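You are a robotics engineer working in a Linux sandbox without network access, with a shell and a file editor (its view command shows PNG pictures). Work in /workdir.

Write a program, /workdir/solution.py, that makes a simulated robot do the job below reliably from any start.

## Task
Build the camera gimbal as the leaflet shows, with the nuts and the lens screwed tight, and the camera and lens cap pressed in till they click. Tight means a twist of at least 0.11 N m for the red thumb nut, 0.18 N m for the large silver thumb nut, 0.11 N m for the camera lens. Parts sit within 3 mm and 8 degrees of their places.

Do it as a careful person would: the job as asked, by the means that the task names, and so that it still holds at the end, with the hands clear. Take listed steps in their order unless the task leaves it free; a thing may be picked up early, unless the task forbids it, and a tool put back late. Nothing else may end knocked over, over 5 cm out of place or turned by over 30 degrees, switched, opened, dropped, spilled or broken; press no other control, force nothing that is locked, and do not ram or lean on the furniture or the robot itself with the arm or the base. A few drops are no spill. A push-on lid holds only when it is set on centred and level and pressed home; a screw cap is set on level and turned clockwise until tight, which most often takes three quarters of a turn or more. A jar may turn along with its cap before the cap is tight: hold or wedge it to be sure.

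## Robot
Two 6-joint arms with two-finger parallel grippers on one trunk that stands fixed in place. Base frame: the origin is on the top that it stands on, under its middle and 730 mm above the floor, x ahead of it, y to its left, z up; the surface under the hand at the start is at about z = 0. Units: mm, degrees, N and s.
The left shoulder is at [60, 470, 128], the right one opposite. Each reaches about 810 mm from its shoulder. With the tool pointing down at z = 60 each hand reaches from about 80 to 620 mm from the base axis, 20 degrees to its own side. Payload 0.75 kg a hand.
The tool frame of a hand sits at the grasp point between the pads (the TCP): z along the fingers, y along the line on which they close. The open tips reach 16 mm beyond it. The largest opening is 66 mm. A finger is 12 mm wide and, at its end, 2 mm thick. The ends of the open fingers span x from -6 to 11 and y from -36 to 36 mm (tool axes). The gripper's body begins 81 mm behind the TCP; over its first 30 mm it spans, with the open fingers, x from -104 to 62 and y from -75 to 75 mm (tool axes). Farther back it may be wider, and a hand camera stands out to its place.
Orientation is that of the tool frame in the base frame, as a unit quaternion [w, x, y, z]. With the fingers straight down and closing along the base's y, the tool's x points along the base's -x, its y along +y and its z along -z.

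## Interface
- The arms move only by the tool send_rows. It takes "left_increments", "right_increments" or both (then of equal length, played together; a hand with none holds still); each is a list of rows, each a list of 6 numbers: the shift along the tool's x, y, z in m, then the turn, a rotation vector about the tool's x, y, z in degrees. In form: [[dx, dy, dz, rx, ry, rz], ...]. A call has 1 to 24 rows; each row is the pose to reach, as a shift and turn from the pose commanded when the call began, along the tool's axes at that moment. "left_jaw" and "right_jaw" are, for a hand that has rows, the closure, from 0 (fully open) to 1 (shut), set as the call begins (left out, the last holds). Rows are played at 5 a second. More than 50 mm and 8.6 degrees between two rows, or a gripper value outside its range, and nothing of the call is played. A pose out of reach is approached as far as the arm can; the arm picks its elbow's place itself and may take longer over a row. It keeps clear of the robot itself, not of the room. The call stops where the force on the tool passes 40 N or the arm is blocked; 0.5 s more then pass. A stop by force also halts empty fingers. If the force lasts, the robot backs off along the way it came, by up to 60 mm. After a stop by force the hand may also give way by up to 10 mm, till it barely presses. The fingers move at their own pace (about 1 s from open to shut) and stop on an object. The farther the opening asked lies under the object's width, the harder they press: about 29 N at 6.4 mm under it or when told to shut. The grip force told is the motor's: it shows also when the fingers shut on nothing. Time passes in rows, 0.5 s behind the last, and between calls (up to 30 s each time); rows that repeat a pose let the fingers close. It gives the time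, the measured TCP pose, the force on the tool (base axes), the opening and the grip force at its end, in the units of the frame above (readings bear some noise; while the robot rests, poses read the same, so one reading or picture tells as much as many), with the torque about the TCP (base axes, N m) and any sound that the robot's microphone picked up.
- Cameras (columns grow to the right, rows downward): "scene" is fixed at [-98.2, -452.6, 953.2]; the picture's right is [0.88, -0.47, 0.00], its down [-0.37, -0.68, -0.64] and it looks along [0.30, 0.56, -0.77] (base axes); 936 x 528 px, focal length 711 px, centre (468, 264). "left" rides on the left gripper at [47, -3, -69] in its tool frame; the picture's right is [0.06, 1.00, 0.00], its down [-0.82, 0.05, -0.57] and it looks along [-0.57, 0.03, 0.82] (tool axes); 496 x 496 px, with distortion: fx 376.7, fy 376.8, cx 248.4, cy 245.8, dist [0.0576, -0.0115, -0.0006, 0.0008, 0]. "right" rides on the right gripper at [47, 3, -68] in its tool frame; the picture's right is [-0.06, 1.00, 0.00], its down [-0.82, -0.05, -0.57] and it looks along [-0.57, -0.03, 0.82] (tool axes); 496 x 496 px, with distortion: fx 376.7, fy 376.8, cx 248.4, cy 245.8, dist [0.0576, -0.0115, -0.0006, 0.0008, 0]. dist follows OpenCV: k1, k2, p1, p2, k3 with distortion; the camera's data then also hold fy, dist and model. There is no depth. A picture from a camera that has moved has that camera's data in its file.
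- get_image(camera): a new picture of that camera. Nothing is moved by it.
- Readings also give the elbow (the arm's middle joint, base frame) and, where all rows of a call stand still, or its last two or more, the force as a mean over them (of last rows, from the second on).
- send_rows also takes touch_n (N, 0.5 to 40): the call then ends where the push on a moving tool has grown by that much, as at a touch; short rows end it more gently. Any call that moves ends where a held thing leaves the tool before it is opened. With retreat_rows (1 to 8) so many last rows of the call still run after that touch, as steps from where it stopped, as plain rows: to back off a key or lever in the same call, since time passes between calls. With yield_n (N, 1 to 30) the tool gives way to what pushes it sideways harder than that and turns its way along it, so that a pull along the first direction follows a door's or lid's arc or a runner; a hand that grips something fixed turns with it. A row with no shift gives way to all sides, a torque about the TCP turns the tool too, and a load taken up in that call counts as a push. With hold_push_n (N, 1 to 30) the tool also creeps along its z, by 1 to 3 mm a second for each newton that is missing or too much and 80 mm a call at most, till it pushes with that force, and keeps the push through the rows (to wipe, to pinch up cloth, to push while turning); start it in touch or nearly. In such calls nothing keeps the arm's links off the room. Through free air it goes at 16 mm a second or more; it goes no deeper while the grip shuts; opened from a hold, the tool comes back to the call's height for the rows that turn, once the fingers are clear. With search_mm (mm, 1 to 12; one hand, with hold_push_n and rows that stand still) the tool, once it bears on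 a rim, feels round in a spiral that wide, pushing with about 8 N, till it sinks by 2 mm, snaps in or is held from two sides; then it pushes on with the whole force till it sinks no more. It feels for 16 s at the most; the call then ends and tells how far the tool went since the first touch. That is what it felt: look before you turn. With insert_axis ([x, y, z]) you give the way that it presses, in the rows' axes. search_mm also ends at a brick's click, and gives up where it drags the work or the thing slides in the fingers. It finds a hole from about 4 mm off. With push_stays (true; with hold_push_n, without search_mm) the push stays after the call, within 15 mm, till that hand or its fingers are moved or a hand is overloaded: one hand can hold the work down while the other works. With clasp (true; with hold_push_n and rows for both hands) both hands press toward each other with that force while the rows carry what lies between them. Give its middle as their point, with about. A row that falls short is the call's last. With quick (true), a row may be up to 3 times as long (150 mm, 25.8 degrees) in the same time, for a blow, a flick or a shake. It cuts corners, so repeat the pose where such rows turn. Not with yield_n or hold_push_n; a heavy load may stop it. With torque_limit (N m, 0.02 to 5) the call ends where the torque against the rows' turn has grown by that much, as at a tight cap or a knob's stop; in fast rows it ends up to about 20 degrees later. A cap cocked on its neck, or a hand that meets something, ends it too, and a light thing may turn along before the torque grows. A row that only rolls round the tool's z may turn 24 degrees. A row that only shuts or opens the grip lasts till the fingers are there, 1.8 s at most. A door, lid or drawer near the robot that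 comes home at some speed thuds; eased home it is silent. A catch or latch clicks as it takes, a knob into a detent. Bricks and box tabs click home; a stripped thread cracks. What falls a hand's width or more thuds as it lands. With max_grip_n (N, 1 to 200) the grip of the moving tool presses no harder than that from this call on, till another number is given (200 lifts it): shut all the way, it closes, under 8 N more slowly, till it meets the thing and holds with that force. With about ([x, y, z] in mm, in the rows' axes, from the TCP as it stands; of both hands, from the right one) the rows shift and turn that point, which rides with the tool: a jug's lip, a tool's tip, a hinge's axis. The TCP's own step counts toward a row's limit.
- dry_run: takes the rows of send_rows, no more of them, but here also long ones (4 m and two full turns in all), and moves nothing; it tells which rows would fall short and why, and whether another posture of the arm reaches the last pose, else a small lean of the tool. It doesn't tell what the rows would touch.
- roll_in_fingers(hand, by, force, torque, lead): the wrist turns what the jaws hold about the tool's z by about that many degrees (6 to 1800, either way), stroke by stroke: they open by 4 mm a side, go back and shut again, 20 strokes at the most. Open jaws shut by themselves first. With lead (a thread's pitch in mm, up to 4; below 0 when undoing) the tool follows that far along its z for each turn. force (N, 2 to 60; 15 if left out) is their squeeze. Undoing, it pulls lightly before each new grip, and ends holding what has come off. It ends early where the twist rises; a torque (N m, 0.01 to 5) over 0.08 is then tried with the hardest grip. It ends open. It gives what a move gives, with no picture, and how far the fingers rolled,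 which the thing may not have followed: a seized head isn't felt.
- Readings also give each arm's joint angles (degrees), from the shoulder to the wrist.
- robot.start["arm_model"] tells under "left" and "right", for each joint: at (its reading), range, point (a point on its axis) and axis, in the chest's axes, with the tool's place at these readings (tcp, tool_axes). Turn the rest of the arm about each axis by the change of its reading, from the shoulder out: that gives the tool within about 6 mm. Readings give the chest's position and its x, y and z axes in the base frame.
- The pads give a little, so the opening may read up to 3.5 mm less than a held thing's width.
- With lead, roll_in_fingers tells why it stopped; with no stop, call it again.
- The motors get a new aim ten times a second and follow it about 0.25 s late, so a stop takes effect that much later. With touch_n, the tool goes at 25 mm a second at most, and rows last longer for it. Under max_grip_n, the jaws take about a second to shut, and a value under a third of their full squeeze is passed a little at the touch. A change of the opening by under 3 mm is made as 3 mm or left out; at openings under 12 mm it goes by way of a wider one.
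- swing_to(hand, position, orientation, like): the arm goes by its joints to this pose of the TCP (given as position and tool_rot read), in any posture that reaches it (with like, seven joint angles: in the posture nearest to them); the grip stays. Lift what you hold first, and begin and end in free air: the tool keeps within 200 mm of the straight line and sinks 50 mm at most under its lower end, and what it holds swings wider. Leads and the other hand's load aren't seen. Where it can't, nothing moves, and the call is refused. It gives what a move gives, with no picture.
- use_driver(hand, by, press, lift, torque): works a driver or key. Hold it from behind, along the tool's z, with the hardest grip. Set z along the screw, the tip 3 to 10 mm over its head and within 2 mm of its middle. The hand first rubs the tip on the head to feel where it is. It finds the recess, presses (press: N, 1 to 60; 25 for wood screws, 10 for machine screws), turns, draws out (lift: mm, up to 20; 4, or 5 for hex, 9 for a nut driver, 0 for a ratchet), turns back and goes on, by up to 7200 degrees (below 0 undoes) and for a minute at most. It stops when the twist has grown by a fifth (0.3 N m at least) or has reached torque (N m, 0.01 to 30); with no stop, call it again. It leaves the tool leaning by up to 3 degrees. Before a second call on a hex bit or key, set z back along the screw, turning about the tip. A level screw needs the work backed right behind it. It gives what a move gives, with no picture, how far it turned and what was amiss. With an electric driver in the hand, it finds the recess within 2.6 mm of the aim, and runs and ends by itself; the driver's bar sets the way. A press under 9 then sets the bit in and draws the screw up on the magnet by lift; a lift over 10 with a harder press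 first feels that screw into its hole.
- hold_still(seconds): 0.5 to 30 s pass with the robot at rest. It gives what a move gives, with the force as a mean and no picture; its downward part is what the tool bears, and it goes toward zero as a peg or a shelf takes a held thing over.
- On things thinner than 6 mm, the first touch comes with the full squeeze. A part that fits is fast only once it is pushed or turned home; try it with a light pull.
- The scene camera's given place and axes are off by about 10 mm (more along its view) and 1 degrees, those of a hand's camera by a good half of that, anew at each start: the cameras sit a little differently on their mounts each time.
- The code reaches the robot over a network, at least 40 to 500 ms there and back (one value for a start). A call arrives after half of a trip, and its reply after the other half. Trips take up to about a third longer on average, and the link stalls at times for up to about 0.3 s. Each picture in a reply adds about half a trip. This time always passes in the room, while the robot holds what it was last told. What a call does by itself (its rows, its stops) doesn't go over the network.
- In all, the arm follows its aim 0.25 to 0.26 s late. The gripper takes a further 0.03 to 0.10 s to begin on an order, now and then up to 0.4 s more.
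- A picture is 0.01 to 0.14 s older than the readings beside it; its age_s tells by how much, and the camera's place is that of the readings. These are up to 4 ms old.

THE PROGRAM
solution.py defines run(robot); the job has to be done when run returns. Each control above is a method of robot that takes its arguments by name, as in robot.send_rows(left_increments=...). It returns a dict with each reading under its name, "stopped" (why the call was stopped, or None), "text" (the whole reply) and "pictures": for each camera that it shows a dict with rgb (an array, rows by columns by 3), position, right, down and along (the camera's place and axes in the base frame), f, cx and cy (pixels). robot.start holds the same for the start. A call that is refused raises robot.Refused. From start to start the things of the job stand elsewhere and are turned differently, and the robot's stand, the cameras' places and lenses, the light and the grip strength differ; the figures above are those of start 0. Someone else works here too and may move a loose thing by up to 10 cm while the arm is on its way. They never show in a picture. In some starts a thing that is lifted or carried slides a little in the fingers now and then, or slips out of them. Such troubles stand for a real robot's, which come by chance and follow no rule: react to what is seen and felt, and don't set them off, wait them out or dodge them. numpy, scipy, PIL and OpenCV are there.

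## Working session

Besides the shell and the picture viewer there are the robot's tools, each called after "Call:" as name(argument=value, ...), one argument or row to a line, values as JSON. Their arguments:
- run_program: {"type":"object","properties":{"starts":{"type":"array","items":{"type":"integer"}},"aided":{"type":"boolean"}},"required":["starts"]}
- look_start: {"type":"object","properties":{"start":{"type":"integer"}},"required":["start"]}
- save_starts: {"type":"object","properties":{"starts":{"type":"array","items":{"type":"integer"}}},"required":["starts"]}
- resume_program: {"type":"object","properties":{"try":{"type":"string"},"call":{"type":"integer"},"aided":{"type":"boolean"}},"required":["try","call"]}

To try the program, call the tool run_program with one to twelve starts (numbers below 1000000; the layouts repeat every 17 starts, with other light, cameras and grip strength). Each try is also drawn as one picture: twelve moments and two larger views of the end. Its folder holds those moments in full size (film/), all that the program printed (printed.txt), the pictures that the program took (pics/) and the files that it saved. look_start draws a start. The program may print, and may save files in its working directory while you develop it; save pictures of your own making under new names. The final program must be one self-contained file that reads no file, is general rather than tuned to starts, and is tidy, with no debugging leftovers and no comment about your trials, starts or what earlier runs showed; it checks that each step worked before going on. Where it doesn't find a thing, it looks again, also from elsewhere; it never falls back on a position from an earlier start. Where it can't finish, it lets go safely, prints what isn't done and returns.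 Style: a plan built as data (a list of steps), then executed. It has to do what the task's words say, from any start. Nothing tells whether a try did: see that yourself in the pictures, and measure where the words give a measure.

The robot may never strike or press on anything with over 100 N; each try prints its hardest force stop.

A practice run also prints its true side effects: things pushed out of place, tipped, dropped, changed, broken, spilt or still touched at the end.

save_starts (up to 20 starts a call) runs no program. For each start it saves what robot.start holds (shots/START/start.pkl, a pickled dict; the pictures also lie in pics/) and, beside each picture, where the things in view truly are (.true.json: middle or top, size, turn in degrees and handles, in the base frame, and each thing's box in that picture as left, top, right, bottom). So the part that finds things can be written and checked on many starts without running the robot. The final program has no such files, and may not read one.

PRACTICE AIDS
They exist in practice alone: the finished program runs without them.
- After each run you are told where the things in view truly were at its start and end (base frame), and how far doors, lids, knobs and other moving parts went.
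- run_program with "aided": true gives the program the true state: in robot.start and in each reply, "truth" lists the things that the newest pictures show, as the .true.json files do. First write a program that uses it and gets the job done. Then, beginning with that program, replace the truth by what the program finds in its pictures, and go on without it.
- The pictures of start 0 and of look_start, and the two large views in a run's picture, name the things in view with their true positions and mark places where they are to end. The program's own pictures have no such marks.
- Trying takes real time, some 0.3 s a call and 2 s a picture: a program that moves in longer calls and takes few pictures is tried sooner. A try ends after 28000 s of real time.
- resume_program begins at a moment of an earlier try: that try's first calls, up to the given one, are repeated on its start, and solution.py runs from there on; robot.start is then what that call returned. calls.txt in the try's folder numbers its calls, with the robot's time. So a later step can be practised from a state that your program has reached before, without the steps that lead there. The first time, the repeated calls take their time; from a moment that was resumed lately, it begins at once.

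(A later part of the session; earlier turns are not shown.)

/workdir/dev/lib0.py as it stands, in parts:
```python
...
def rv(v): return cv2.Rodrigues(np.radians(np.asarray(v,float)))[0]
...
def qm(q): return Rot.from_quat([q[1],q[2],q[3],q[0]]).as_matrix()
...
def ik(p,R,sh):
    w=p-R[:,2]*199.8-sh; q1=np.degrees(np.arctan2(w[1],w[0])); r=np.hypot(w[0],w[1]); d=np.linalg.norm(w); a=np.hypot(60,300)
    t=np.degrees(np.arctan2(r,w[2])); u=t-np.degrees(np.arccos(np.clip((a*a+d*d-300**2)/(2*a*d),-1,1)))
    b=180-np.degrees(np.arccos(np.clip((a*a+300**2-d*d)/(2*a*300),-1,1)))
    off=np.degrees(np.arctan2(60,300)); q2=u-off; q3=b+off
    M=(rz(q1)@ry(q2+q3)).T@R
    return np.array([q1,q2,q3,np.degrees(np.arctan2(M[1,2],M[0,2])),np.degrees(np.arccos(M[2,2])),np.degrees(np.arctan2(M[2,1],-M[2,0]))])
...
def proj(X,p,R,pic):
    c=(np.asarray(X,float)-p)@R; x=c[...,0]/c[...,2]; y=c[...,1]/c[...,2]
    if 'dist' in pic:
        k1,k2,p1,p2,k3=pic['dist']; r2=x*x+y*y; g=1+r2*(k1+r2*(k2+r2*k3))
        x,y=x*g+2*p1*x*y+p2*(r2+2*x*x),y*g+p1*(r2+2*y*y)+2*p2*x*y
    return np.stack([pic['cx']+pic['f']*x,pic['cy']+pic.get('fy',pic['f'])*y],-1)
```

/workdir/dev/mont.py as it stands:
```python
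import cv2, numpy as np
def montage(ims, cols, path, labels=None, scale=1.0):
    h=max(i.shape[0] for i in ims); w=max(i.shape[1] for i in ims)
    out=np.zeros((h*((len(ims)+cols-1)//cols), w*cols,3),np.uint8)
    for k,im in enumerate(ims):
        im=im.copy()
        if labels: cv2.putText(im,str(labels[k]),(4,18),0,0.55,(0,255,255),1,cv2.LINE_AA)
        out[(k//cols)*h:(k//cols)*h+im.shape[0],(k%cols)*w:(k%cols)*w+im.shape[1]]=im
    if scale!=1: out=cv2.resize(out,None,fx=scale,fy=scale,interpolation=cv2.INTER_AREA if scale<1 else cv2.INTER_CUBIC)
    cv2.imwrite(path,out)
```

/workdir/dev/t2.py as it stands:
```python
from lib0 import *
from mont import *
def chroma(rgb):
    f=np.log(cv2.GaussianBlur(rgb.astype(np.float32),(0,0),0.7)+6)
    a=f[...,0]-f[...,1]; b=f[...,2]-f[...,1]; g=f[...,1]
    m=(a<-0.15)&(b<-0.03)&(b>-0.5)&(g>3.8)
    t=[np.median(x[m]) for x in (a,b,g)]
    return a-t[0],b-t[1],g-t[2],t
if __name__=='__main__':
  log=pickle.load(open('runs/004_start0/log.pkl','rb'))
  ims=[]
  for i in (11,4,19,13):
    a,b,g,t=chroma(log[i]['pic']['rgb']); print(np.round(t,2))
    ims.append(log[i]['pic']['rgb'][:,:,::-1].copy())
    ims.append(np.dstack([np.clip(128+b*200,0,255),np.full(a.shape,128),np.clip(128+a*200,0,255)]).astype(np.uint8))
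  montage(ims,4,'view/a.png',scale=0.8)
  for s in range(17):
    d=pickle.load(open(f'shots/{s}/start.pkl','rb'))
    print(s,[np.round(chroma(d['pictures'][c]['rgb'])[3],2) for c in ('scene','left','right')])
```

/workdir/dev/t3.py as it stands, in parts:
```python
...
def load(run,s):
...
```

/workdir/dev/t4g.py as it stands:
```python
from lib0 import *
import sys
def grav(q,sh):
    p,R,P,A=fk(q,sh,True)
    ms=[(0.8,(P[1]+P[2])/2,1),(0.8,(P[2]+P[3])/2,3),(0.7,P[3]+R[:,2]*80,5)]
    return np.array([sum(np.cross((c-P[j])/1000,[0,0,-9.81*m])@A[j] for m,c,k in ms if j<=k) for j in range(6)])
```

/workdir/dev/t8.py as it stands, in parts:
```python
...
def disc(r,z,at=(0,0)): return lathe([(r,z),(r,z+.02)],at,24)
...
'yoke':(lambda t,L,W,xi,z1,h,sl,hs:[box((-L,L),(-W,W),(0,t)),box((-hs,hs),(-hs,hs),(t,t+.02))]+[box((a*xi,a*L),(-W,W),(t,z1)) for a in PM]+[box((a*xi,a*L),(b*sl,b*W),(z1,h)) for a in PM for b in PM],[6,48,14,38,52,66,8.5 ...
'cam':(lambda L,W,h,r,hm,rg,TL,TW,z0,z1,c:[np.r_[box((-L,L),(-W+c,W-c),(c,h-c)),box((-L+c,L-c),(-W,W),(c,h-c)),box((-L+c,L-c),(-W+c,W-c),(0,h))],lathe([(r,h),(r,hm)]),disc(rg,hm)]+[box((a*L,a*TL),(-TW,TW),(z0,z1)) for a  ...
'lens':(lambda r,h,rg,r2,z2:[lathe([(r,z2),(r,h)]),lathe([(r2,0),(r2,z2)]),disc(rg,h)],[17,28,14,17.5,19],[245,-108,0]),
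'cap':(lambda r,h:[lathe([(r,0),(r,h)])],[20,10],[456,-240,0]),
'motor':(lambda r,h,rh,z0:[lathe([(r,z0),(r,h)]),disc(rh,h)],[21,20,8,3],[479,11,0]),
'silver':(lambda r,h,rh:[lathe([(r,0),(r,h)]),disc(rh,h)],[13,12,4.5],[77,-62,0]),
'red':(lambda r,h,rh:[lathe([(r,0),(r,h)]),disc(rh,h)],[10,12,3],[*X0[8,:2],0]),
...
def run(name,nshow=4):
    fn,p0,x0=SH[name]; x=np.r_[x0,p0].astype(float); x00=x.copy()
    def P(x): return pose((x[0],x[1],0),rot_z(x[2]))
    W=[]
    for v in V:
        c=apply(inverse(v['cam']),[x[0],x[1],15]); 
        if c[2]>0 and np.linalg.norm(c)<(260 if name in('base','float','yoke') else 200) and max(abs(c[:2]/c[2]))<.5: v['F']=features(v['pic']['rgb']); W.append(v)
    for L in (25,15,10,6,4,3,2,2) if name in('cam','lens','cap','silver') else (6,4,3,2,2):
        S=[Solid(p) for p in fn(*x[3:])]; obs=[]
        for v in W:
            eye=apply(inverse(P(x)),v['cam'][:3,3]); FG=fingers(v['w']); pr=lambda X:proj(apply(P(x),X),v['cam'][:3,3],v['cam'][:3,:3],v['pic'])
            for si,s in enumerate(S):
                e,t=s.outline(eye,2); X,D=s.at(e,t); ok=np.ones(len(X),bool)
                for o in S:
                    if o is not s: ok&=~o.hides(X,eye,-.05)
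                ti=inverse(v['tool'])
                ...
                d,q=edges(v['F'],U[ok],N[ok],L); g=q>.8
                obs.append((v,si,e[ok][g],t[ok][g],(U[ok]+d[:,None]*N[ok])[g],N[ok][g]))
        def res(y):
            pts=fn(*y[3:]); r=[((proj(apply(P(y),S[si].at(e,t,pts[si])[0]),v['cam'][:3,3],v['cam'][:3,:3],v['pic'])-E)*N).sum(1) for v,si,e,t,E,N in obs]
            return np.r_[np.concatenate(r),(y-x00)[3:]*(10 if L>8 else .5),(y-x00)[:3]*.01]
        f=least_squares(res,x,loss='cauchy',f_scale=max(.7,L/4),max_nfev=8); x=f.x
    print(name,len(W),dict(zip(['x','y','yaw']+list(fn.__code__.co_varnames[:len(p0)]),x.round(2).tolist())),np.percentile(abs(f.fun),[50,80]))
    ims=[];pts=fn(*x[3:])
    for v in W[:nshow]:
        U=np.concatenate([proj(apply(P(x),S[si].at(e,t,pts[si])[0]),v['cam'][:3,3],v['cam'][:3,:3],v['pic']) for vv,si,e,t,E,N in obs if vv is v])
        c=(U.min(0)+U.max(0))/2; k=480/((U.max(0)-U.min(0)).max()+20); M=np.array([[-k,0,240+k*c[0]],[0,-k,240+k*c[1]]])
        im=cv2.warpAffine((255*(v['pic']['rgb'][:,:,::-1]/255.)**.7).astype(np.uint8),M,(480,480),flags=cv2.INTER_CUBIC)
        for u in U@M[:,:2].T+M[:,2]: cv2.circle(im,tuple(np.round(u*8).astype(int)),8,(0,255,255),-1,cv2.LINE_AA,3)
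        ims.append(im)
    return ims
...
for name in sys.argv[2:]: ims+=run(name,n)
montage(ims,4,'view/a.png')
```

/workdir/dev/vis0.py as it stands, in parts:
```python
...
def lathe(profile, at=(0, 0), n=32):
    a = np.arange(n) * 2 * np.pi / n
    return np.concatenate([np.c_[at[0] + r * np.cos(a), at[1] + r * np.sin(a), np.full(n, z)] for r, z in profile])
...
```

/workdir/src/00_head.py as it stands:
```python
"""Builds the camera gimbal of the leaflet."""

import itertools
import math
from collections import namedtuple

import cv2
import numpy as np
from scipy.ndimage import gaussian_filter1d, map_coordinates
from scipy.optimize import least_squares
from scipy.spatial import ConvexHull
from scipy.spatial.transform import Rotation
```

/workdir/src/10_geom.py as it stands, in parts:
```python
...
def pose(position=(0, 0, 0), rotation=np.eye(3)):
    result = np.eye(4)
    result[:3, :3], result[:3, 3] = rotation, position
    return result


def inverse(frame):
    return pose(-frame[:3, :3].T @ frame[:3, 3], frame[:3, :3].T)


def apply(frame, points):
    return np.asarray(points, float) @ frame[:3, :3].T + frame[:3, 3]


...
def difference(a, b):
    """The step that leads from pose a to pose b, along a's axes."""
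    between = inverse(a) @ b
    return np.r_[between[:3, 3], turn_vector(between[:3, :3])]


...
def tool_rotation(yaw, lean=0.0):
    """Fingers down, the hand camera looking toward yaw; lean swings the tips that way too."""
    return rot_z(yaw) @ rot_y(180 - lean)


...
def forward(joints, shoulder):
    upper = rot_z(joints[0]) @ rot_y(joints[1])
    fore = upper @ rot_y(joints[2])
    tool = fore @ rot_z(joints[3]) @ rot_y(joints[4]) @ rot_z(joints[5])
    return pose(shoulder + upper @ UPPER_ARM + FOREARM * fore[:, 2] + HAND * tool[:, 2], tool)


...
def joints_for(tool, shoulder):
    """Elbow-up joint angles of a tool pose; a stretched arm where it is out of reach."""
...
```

View /workdir/view/a.png

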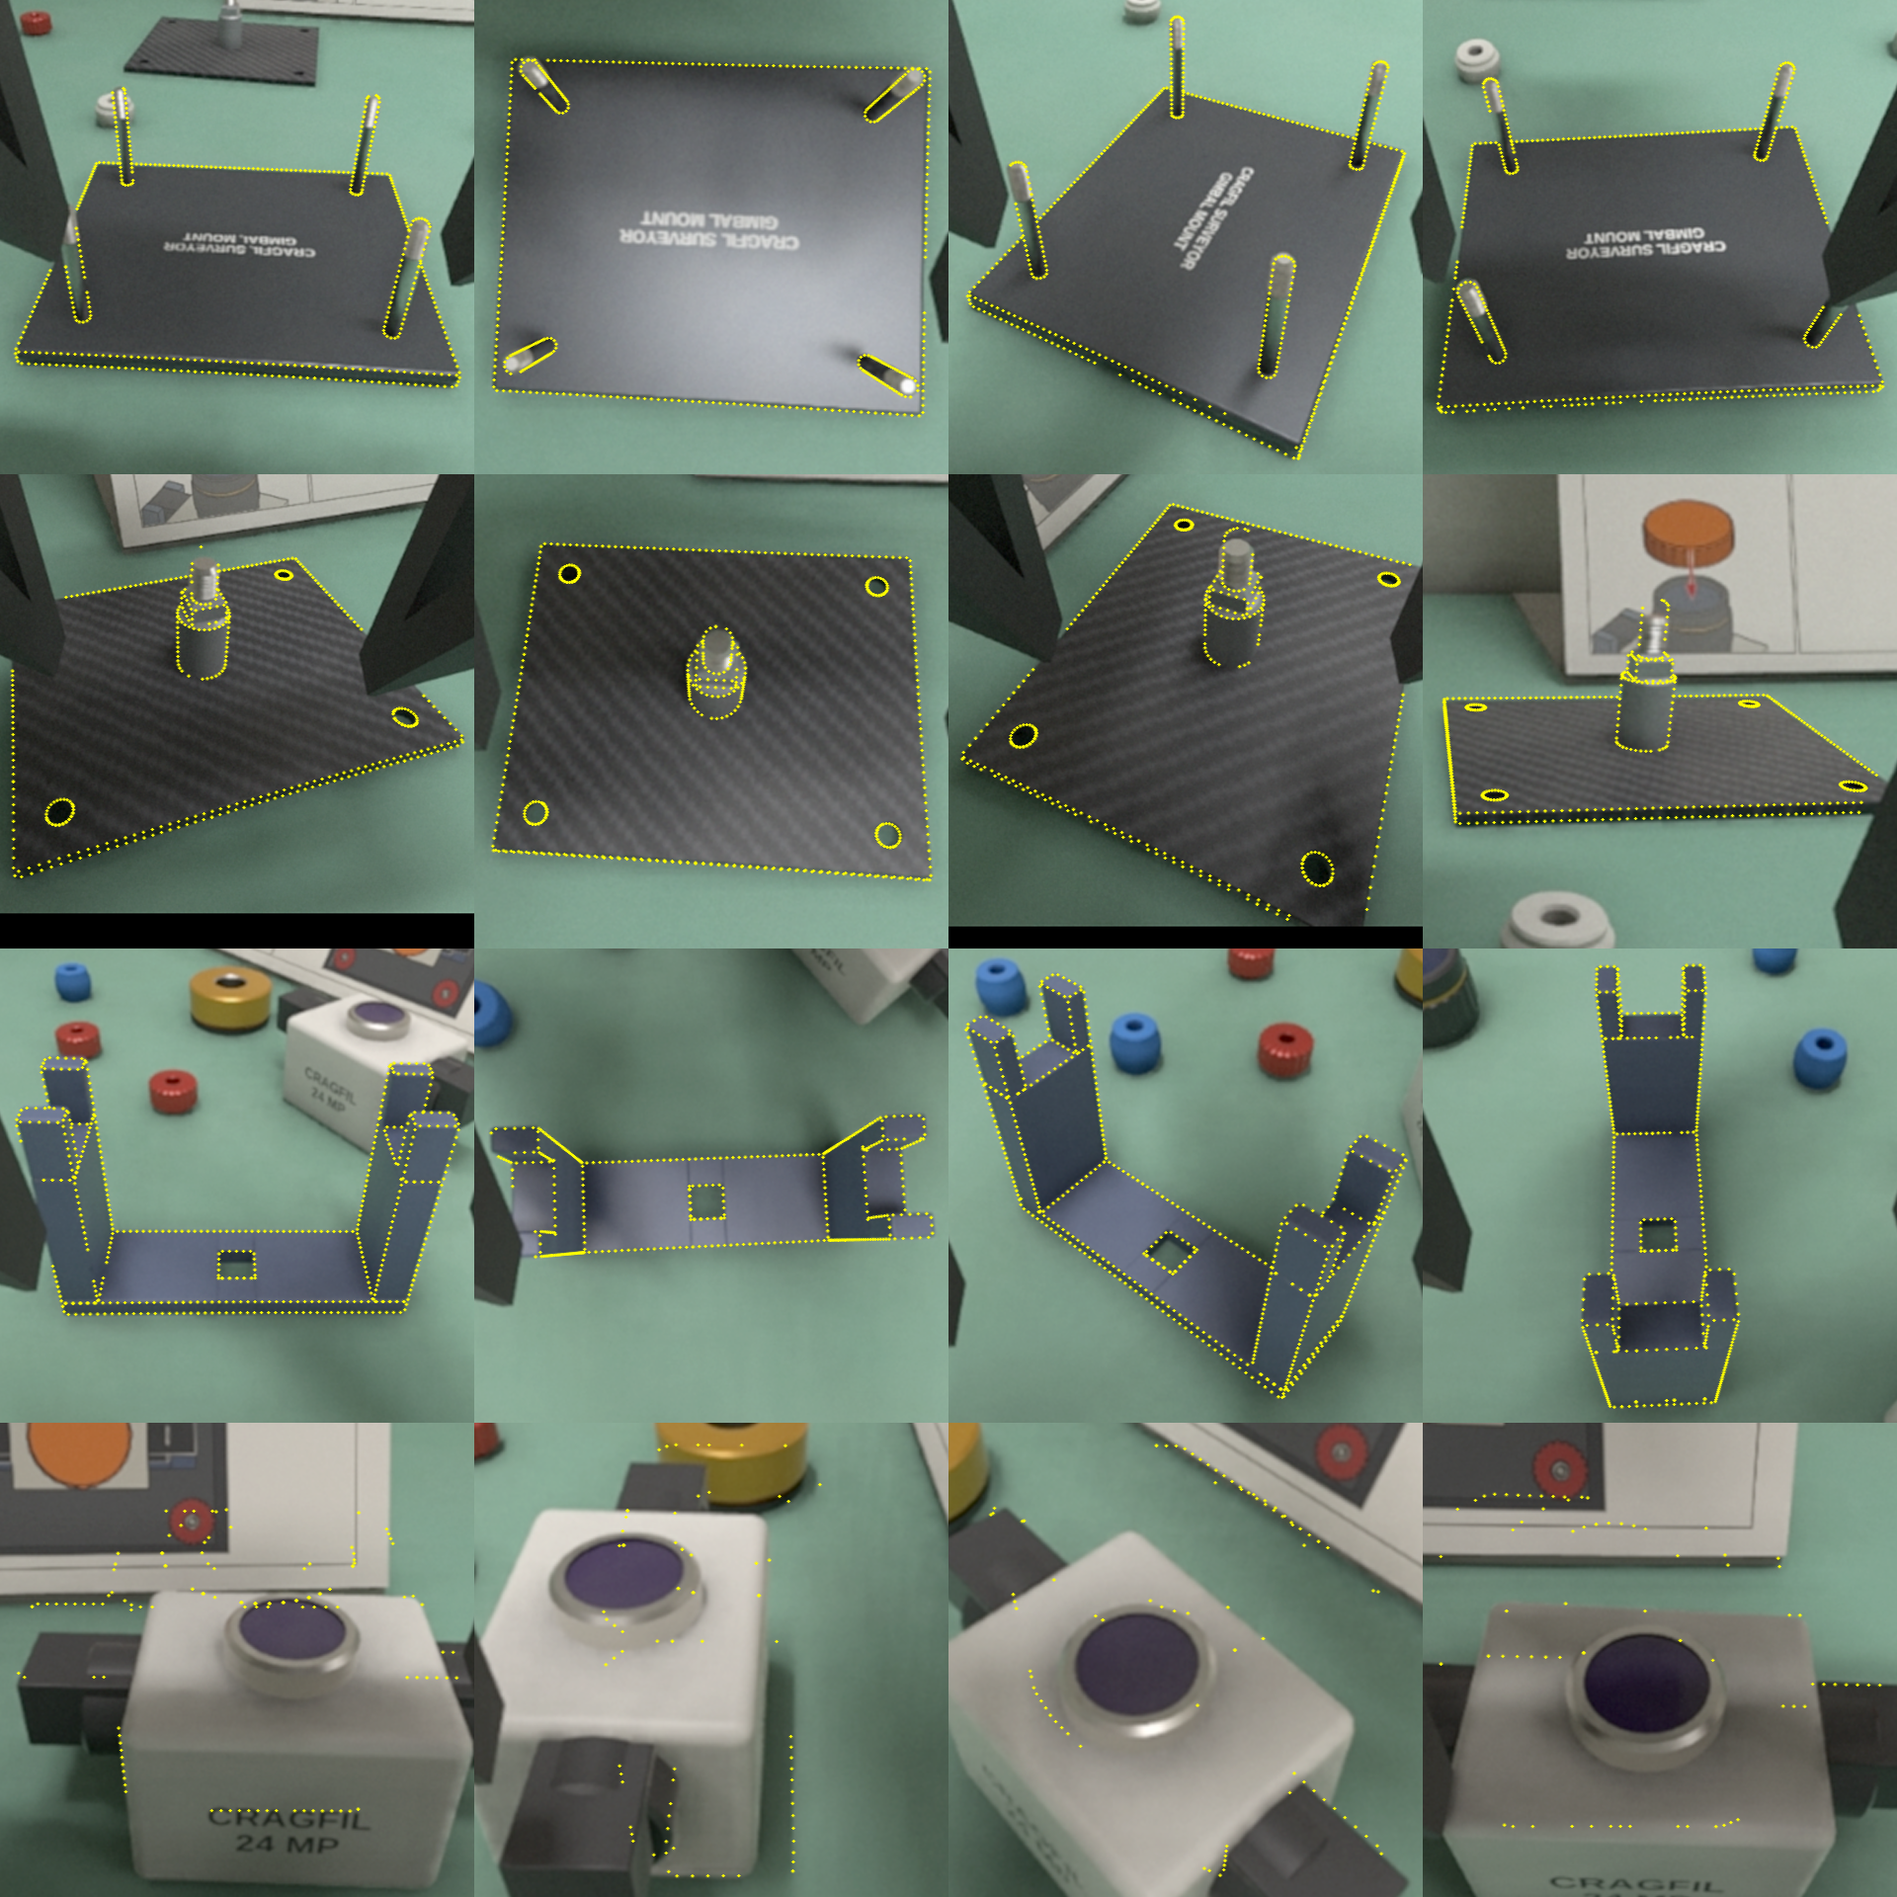

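```bash
cd /workdir; cat > dev/t9.py <<'EOF'
exec(open('src/00_head.py').read()+open('src/10_geom.py').read()+open('dev/vis0.py').read())
from lib0 import proj,pickle
from t2 import chroma
V,X0,T=pickle.load(open('dev/views0.pkl','rb'))
def tri(test,x0,amin):
    obs=[]
    for v in V:
        u=proj(x0,v['cam'][:3,3],v['cam'][:3,:3],v['pic'])
        if apply(inverse(v['cam']),x0)[2]<0: continue
        a,b,g,t=chroma(v['pic']['rgb']); n,lab,st,ce=cv2.connectedComponentsWithStats(test(a,b,g).astype(np.uint8))
        for i in range(1,n):
            if st[i,4]>amin and np.linalg.norm(ce[i]-u)<70 and st[i,:2].min()>2 and (st[i,:2]+st[i,2:4]).max()<494: obs.append((v,ce[i]))
    f=least_squares(lambda X:np.concatenate([proj(X,v['cam'][:3,3],v['cam'][:3,:3],v['pic'])-u for v,u in obs]),x0,loss='cauchy'); print(f.x,len(obs),np.median(abs(f.fun)))
tri(lambda a,b,g:(b>.45)&(a>.3),np.array([484,-83,45.]),200)
tri(lambda a,b,g:(b<-.3)&(a>.8),np.array([456,-240,8.]),800)
tri(lambda a,b,g:(b>.4)&(a>.1),np.array([245,-108,28.]),500)
tri(lambda a,b,g:(a>.15)&(g>-.6),np.array([77,-62,8.]),500)
EOF
python3 dev/t9.py
```

```text
[461.9  -89.81  43.31] 6 1.0412658702988722
[ 436.58 -245.08    5.2 ] 4 0.3322129801310183
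[ 227.81 -114.66   26.27] 5 3.1240261060185475
[ 62.66 -73.53   8.1 ] 2 0.17017609258722644
```

```bash
cd /workdir; python3 - <<'EOF'
s=open('dev/t8.py').read()
s=s.replace("[27,21,42,11,46,8.5,48,8,16,32,1.5],[484,-83,88]","[26,20,39,11,43.5,8.5,48,8,14,30,1.5],[461.9,-89.8,88]").replace("[245,-108,0]","[227.8,-114.7,0]").replace("[456,-240,0]","[436.6,-245,0]").replace("[77,-62,0]","[62.7,-73.5,0]").replace("(25,15,10,6,4,3,2,2)","(12,9,6,6,4,3,2,2)")
s=s.replace("def P(x): return pose((x[0],x[1],0)","def P(x): return pose((x[0],x[1],-.6)")
open('dev/t8.py','w').write(s)
EOF
python3 dev/t8.py 2 cam lens cap motor silver red white blue
```

```text
cam 5 {'x': 462.09, 'y': -89.91, 'yaw': 85.63, 'L': 27.69, 'W': 21.66, 'h': 37.72, 'r': 9.27, 'hm': 43.76, 'rg': 9.32, 'TL': 47.72, 'TW': 7.8, 'z0': 21.07, 'z1': 35.59, 'c': 1.45} [0.38 1.04]
lens 5 {'x': 228.49, 'y': -115.96, 'yaw': -4.43, 'r': 17.95, 'h': 29.6, 'rg': 14.73, 'r2': 17.43, 'z2': 20.29} [0.64 1.2 ]
cap 4 {'x': 436.89, 'y': -244.24, 'yaw': 3.38, 'r': 21.43, 'h': 9.85} [0.28 0.57]Traceback (most recent call last):
  File "/workdir/dev/t8.py", line 58, in <module>
    for name in sys.argv[2:]: ims+=run(name,n)
                                   ~~~^^^^^^^^
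  File "/workdir/dev/t8.py", line 52, in run
    c=(U.min(0)+U.max(0))/2; k=480/((U.max(0)-U.min(0)).max()+20); M=np.array([[-k,0,240+k*c[0]],[0,-k,240+k*c[1]]])
       ~~~~~^^^
    return umr_minimum(a, axis, None, out, keepdims, initial, where)
ValueError: zero-size array to reduction operation minimum which has no identity
```

View /workdir/view/a.png

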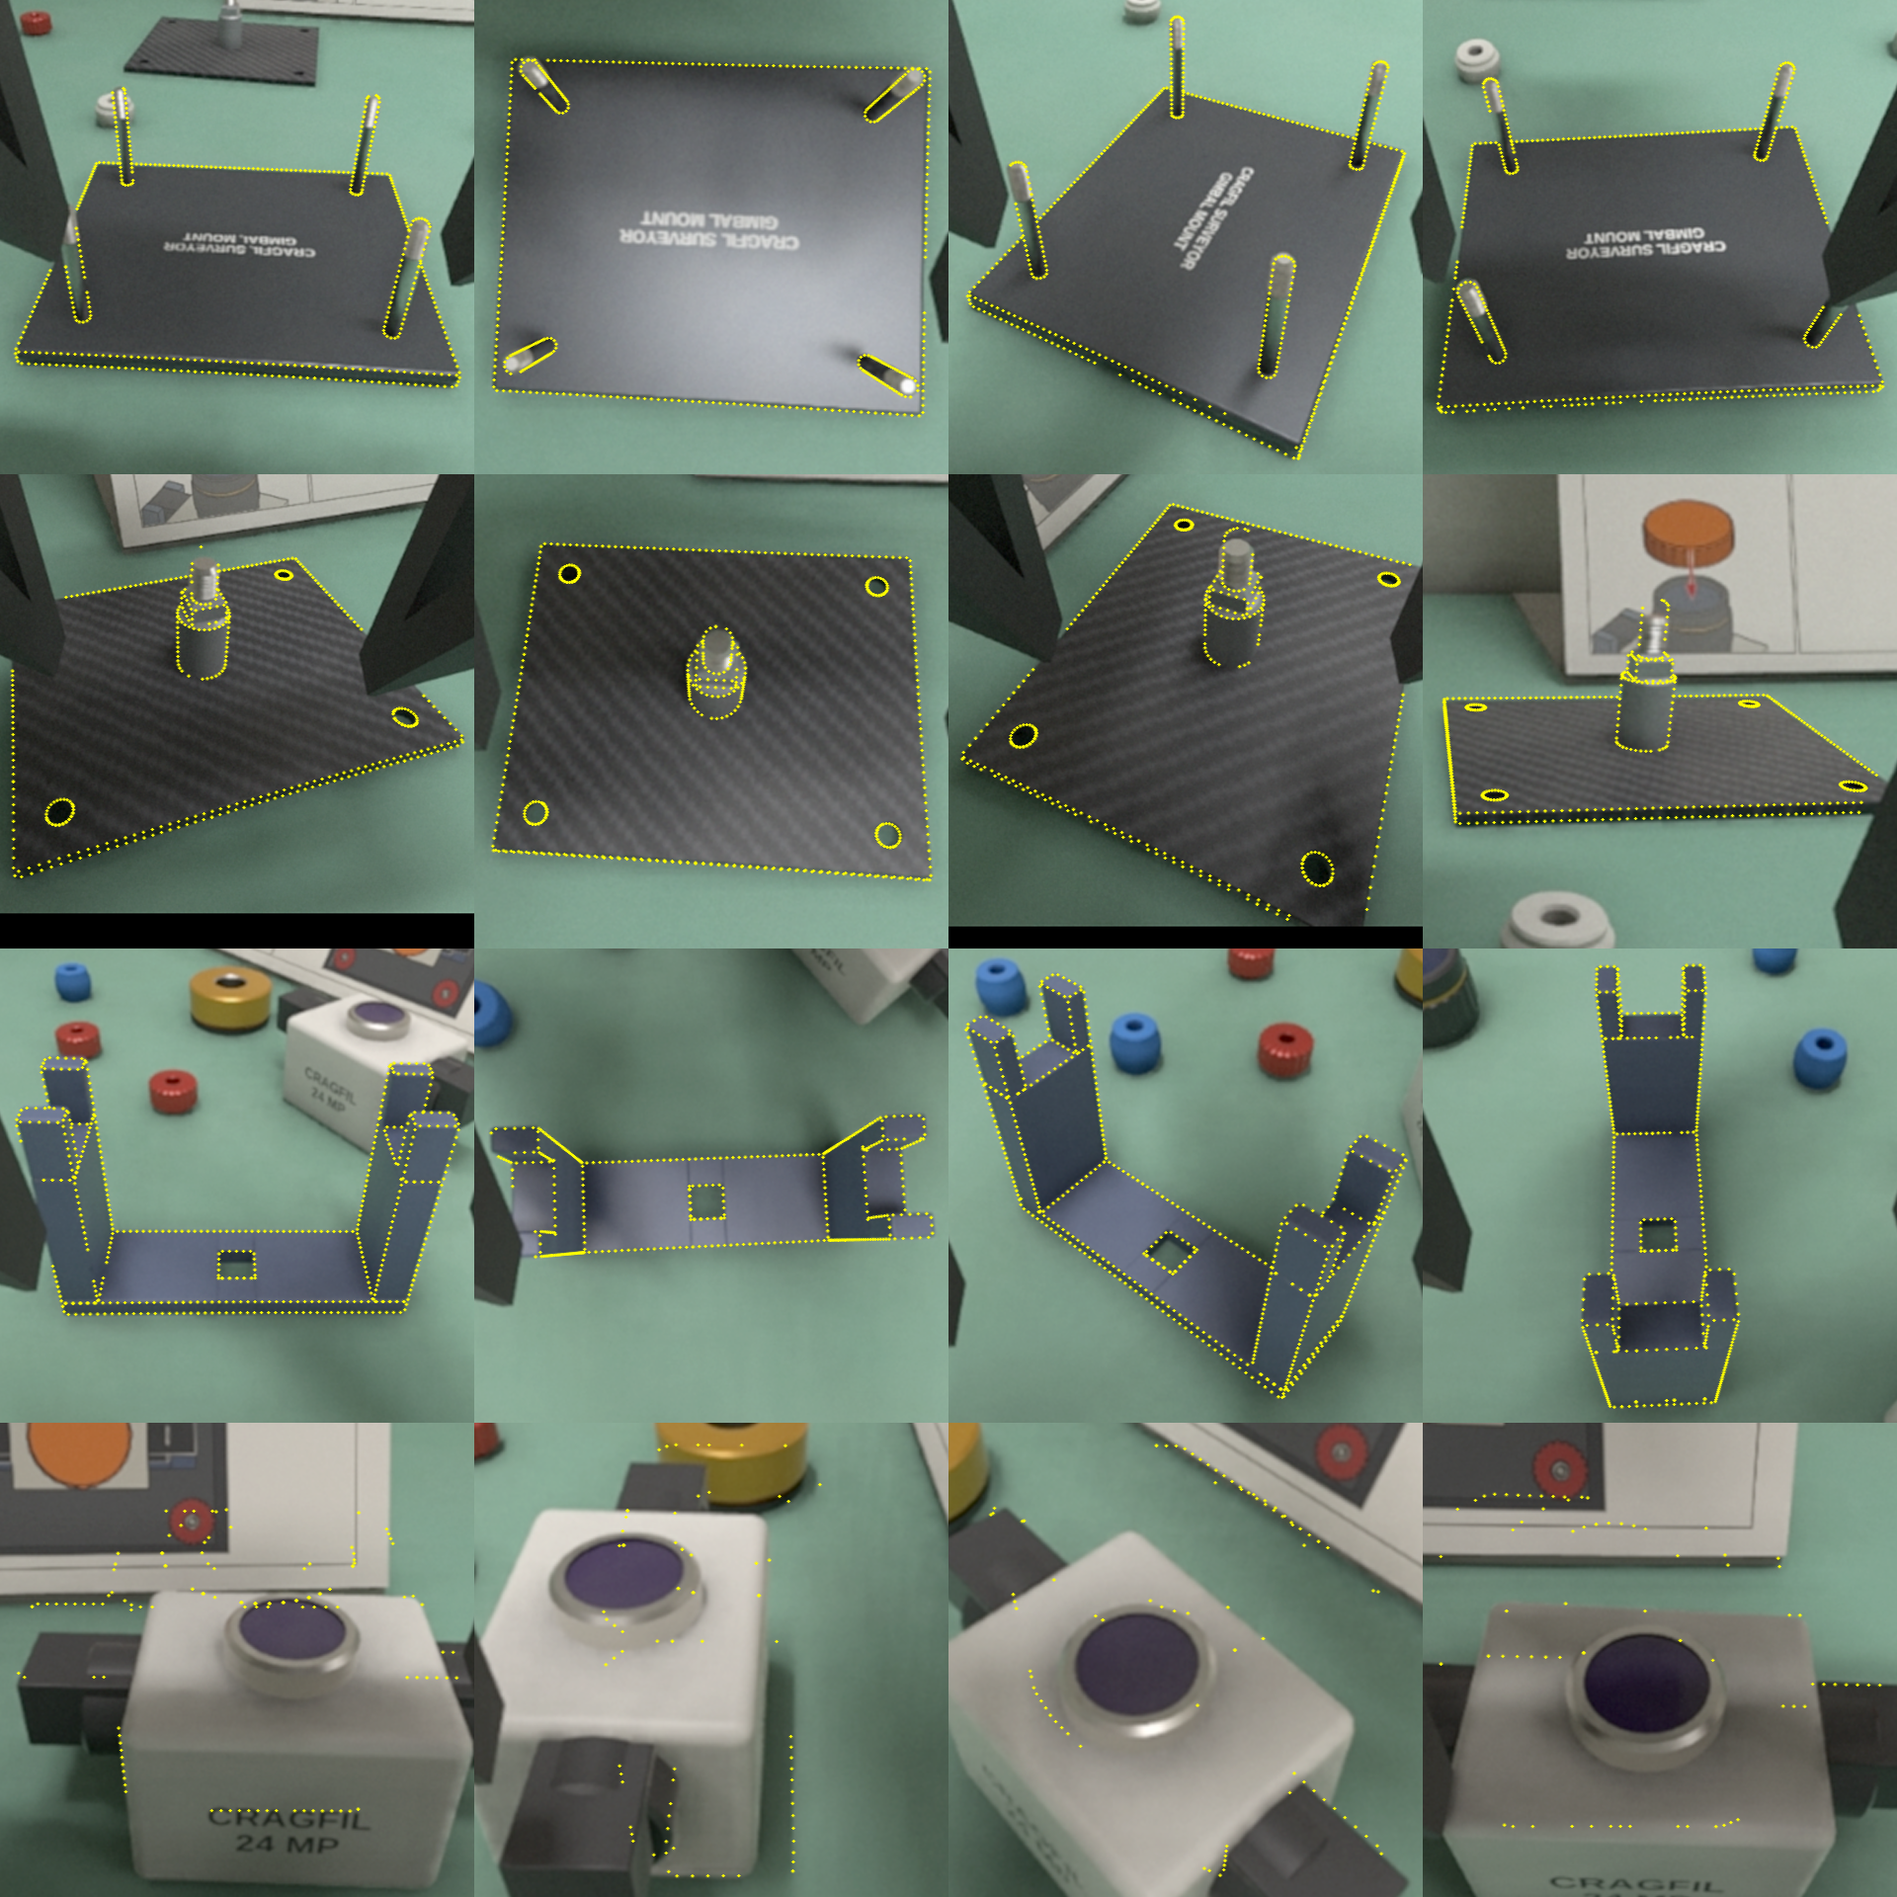

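```bash
cd /workdir; python3 - <<'EOF'
s=open('dev/t8.py').read()
s=s.replace("for v in W[:nshow]:","for v in sorted(W,key=lambda v:-sum(len(o[2]) for o in obs if o[0] is v)/np.linalg.norm(v['cam'][:2,3]-x[:2])**0/np.linalg.norm(v['cam'][:3,3]-[x[0],x[1],0]))[:nshow]:")
s=s.replace("montage(ims,4,'view/a.png')","montage(ims,6,'view/a.png',scale=.66)")
s=s.replace("[26,20,39,11,43.5,8.5,48,8,14,30,1.5],[461.9,-89.8,88]","[28,22,38,12,44,9.3,48,8,20,36,1.5],[462,-89.9,85.6]").replace("lathe([(r,h),(r,hm)]),disc(rg,hm)","lathe([(r,h),(r,hm-1.2),(r-1.2,hm)]),disc(rg,hm)").replace("if name in('cam','lens','cap','silver')","if name in('lens','cap','silver')")
open('dev/t8.py','w').write(s)
EOF
python3 dev/t8.py 2 cam lens cap motor silver red white blue
```

```text
cam 5 {'x': 462.09, 'y': -89.92, 'yaw': 85.63, 'L': 27.7, 'W': 21.67, 'h': 37.77, 'r': 12.01, 'hm': 43.74, 'rg': 9.32, 'TL': 47.72, 'TW': 7.8, 'z0': 21.07, 'z1': 35.59, 'c': 1.5} [0.38 0.98]
lens 5 {'x': 228.49, 'y': -115.96, 'yaw': -4.43, 'r': 17.95, 'h': 29.6, 'rg': 14.73, 'r2': 17.43, 'z2': 20.29} [0.64 1.2 ]
cap 4 {'x': 436.89, 'y': -244.24, 'yaw': 3.38, 'r': 21.43, 'h': 9.85} [0.28 0.57]
motor 3 {'x': 478.81, 'y': 11.12, 'yaw': -0.45, 'r': 20.96, 'h': 18.98, 'rh': 7.64, 'z0': 5.53} [0.5  0.89]
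silver 1 {'x': 61.25, 'y': -70.8, 'yaw': 24.47, 'r': 13.19, 'h': 9.7, 'rh': 4.36} [0.1  0.28]
red 3 {'x': 300.35, 'y': 379.3, 'yaw': -10.53, 'r': 9.72, 'h': 11.35, 'rh': 2.8} [0.32 0.7 ]
white 6 {'x': 357.25, 'y': 321.43, 'yaw': -1.66, 'r': 9.31, 'h': 11.52, 'rh': 3.03, 'r0': 7.8, 'z1': 3.63, 'z2': 8.15} [0.34 0.75]
blue 3 {'x': 299.2, 'y': 5.07, 'yaw': 5.38, 'r': 9.33, 'h': 16.33, 'rh': 3.28, 'r0': 7.58, 'z1': 5.69, 'z2': 11.13} [0.27 0.55]
```

View /workdir/view/a.png

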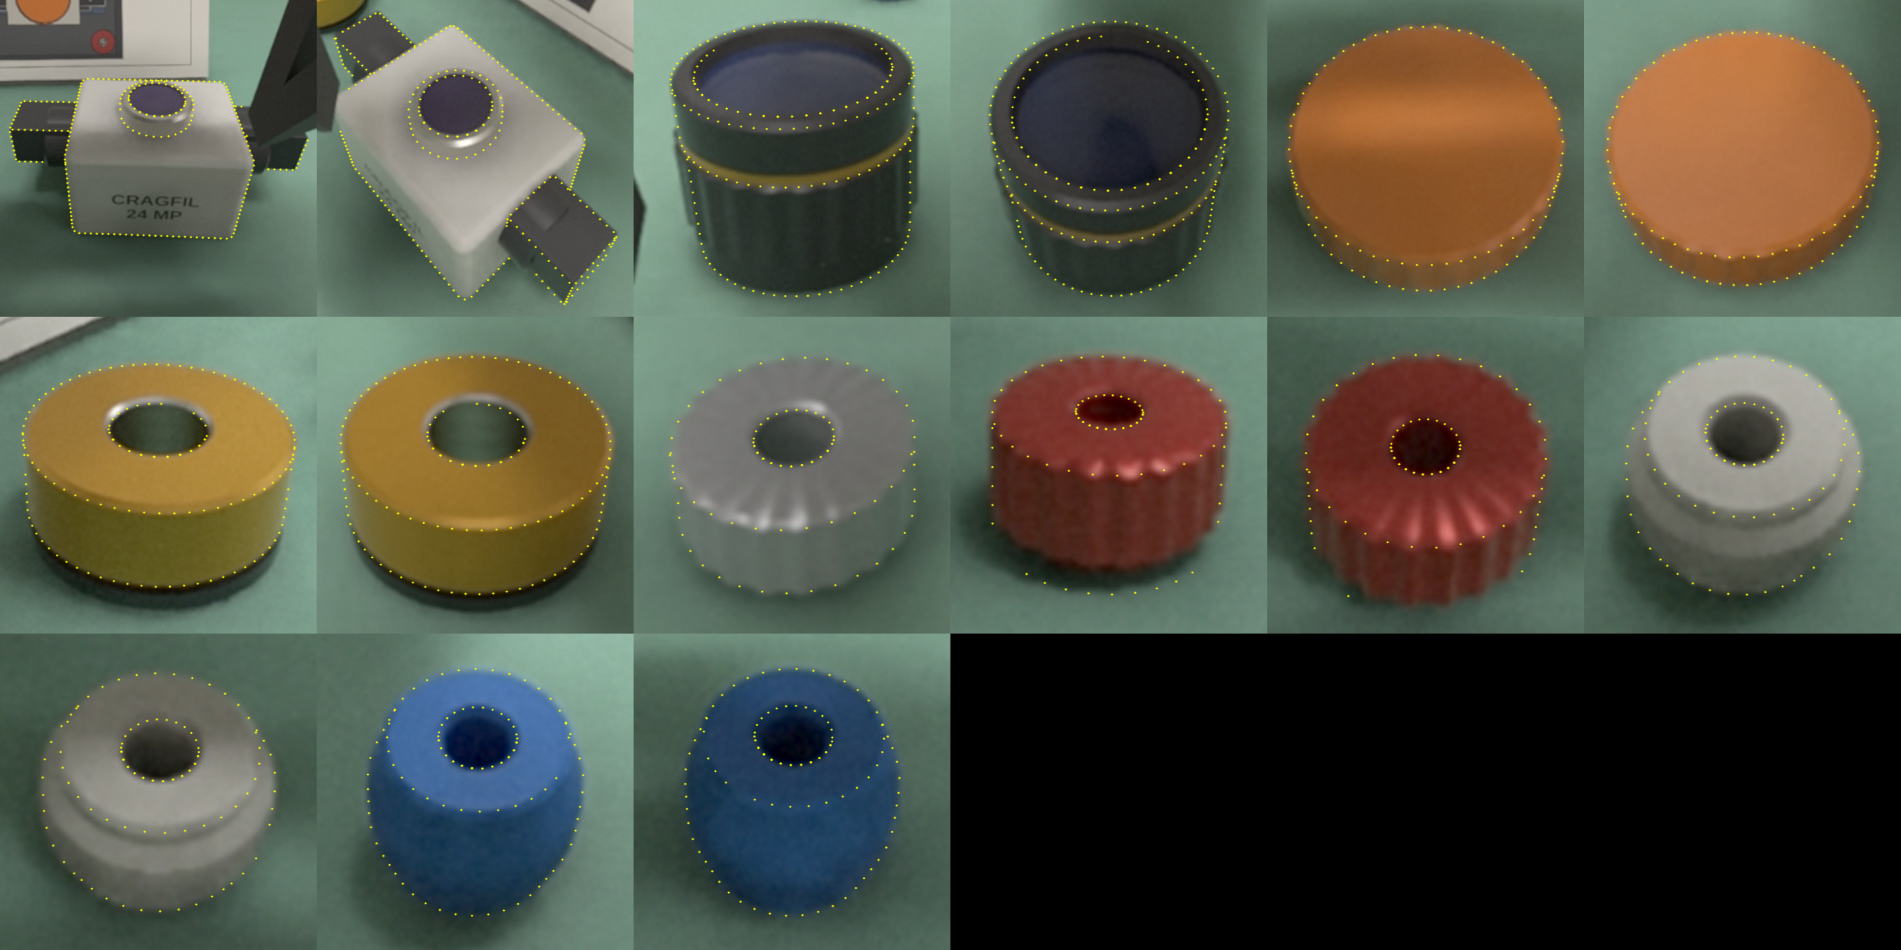

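```bash
cd /workdir
cat > dev/t10.py <<'EOF'
from lib0 import *
from t4g import grav
for s in (0,6,10):
  log=pickle.load(open(f'runs/005_start{s}/log.pkl','rb'));st=log[0][2]
  for side,sg in (('left',1),):
    sh=np.array([60,470.*sg,0])+st['chest position']
    cp=np.array(st[side+'_position']);cR=qm(st[side+'_tool_rot']);q0=ik(cp,cR,sh);D=[]
    for n,kw,r in log:
        if n=='send_rows' and side+'_increments' in kw:
            rows=kw[side+'_increments'];row=np.array(rows[-1]);cp=cp+cR@row[:3]*1000;cR=cR@rv(row[3:])
            p=np.array(r[side+'_position']);R=qm(r[side+'_tool_rot']);q=ik(p,R,sh)
            if np.linalg.norm(p-cp)>25: print('clamp');break
            if len(rows)>3: D.append(np.r_[q-q0,ik(cp,cR,sh)-q,grav(q,sh)])
            q0=q
    D=np.array(D)
    for j in range(6):
        o=''
        for d in (1,-1):
            m=D[:,j]*d>2; A=np.c_[np.ones(m.sum()),abs(D[m,12+j])*(j in(1,2))]; c=np.linalg.lstsq(A,D[m,6+j],rcond=None)[0]
            o+=f' dir{d:+d} n={m.sum():2d} mean {D[m,6+j].mean():.2f} sd {D[m,6+j].std():.2f} fit {c} res {np.std(A@c-D[m,6+j]):.2f}'
        print(s,side,j,o,'tau',D[:,12+j].min().round(1),D[:,12+j].max().round(1))
EOF
python3 dev/t10.py
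```

```text
0 left 0  dir+1 n= 9 mean 0.29 sd 0.22 fit [0.29 0.  ] res 0.22 dir-1 n= 9 mean -0.03 sd 0.15 fit [-0.03  0.  ] res 0.15 tau 0.0 0.0
0 left 1  dir+1 n=10 mean 0.01 sd 0.25 fit [ 0.53 -0.1 ] res 0.20 dir-1 n=11 mean -1.65 sd 0.51 fit [-0.25 -0.29] res 0.10 tau 2.2 7.1
0 left 2  dir+1 n=12 mean 0.26 sd 0.14 fit [ 1.84 -0.51] res 0.13 dir-1 n=12 mean -0.33 sd 0.19 fit [ 0.4  -0.23] res 0.19 tau 2.9 3.3
0 left 3  dir+1 n= 8 mean -0.37 sd 0.17 fit [-0.37  0.  ] res 0.17 dir-1 n= 8 mean -0.57 sd 0.17 fit [-0.57  0.  ] res 0.17 tau -0.1 0.0
0 left 4  dir+1 n=11 mean -0.08 sd 0.13 fit [-0.08  0.  ] res 0.13 dir-1 n=11 mean -0.27 sd 0.18 fit [-0.27  0.  ] res 0.18 tau -0.1 0.1
0 left 5  dir+1 n=13 mean 0.39 sd 0.28 fit [0.39 0.  ] res 0.28 dir-1 n=20 mean -0.02 sd 0.15 fit [-0.02  0.  ] res 0.15 tau -0.0 0.0
6 left 0  dir+1 n=10 mean 0.05 sd 0.17 fit [0.05 0.  ] res 0.17 dir-1 n= 8 mean -0.22 sd 0.17 fit [-0.22  0.  ] res 0.17 tau 0.0 0.0
6 left 1  dir+1 n=10 mean 0.60 sd 0.22 fit [ 1.35 -0.14] res 0.10 dir-1 n=11 mean -0.97 sd 0.45 fit [ 0.22 -0.26] res 0.08 tau 2.1 7.0
6 left 2  dir+1 n=12 mean 0.32 sd 0.18 fit [ 2.24 -0.61] res 0.17 dir-1 n=12 mean -0.46 sd 0.30 fit [ 3.87 -1.36] res 0.29 tau 3.0 3.3
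6 left 3  dir+1 n= 9 mean 0.21 sd 0.27 fit [0.21 0.  ] res 0.27 dir-1 n= 8 mean -0.01 sd 0.30 fit [-0.01  0.  ] res 0.30 tau -0.1 0.0
6 left 4  dir+1 n=11 mean -0.07 sd 0.16 fit [-0.07  0.  ] res 0.16 dir-1 n=12 mean -0.14 sd 0.21 fit [-0.14  0.  ] res 0.21 tau -0.1 0.1
6 left 5  dir+1 n=14 mean 0.02 sd 0.23 fit [0.02 0.  ] res 0.23 dir-1 n=19 mean -0.23 sd 0.20 fit [-0.23  0.  ] res 0.20 tau -0.0 0.0
10 left 0  dir+1 n= 9 mean 0.28 sd 0.13 fit [0.28 0.  ] res 0.13 dir-1 n=10 mean 0.06 sd 0.16 fit [0.06 0.  ] res 0.16 tau 0.0 0.0
10 left 1  dir+1 n=10 mean 0.20 sd 0.20 fit [ 0.7 -0.1] res 0.13 dir-1 n=10 mean -1.56 sd 0.53 fit [-0.15 -0.3 ] res 0.09 tau 2.1 7.1
10 left 2  dir+1 n=12 mean 0.30 sd 0.12 fit [ 0.83 -0.17] res 0.12 dir-1 n=12 mean -0.39 sd 0.21 fit [ 6.05 -2.03] res 0.18 tau 2.9 3.3
10 left 3  dir+1 n= 8 mean -0.40 sd 0.22 fit [-0.4  0. ] res 0.22 dir-1 n= 9 mean -0.53 sd 0.15 fit [-0.53  0.  ] res 0.15 tau -0.1 0.0
10 left 4  dir+1 n=11 mean 0.06 sd 0.17 fit [0.06 0.  ] res 0.17 dir-1 n=11 mean -0.20 sd 0.14 fit [-0.2  0. ] res 0.14 tau -0.1 0.1
10 left 5  dir+1 n=13 mean 0.44 sd 0.19 fit [0.44 0.  ] res 0.19 dir-1 n=20 mean -0.00 sd 0.20 fit [-0.  0.] res 0.20 tau -0.0 0.0
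```

```bash
cd /workdir; cat > dev/e5.py <<'EOF'
def run(robot):
    st=robot.start; side='left'; sh=np.array([60,470.,0])+st['chest position']
    def rd(r): 
        q=r[side+'_tool_rot']; return pose(r[side+'_position'],Rotation.from_quat([*q[1:],q[0]]).as_matrix())
    S={'aim':rd(st)}; log=[]
    def send(qs,tag):
        rows=[difference(S['aim'],forward(q,sh))*[.001,.001,.001,1,1,1] for q in qs]
        r=robot.send_rows(left_increments=[[float(x) for x in row] for row in rows]); S['aim']=forward(qs[-1],sh)
        q=joints_for(rd(r),sh); log.append((tag,qs[-1],q,r['left_position'],r['left_force'],r['clock'])); return q
    q0=joints_for(S['aim'],sh); q1=joints_for(pose([280,150,100],tool_rotation(-30)),sh)
    send([q0+(q1-q0)*k/12 for k in range(1,13)]+[q1]*3,'go')
    q=q1.copy()
    for j,step,n in ((0,.05,22),(1,.1,24),(2,.08,22),(3,.1,16),(4,.1,16),(5,.15,12)):
        for d in [1]*n+[-1]*n:
            q=q.copy(); q[j]+=d*step; send([q],j)
    for k in range(4): send([q]*5,'rest')
    import pickle; pickle.dump(log,open('log.pkl','wb'))
EOF
cat src/00_head.py src/10_geom.py dev/e5.py > solution.py
```

```text
(no output)
```

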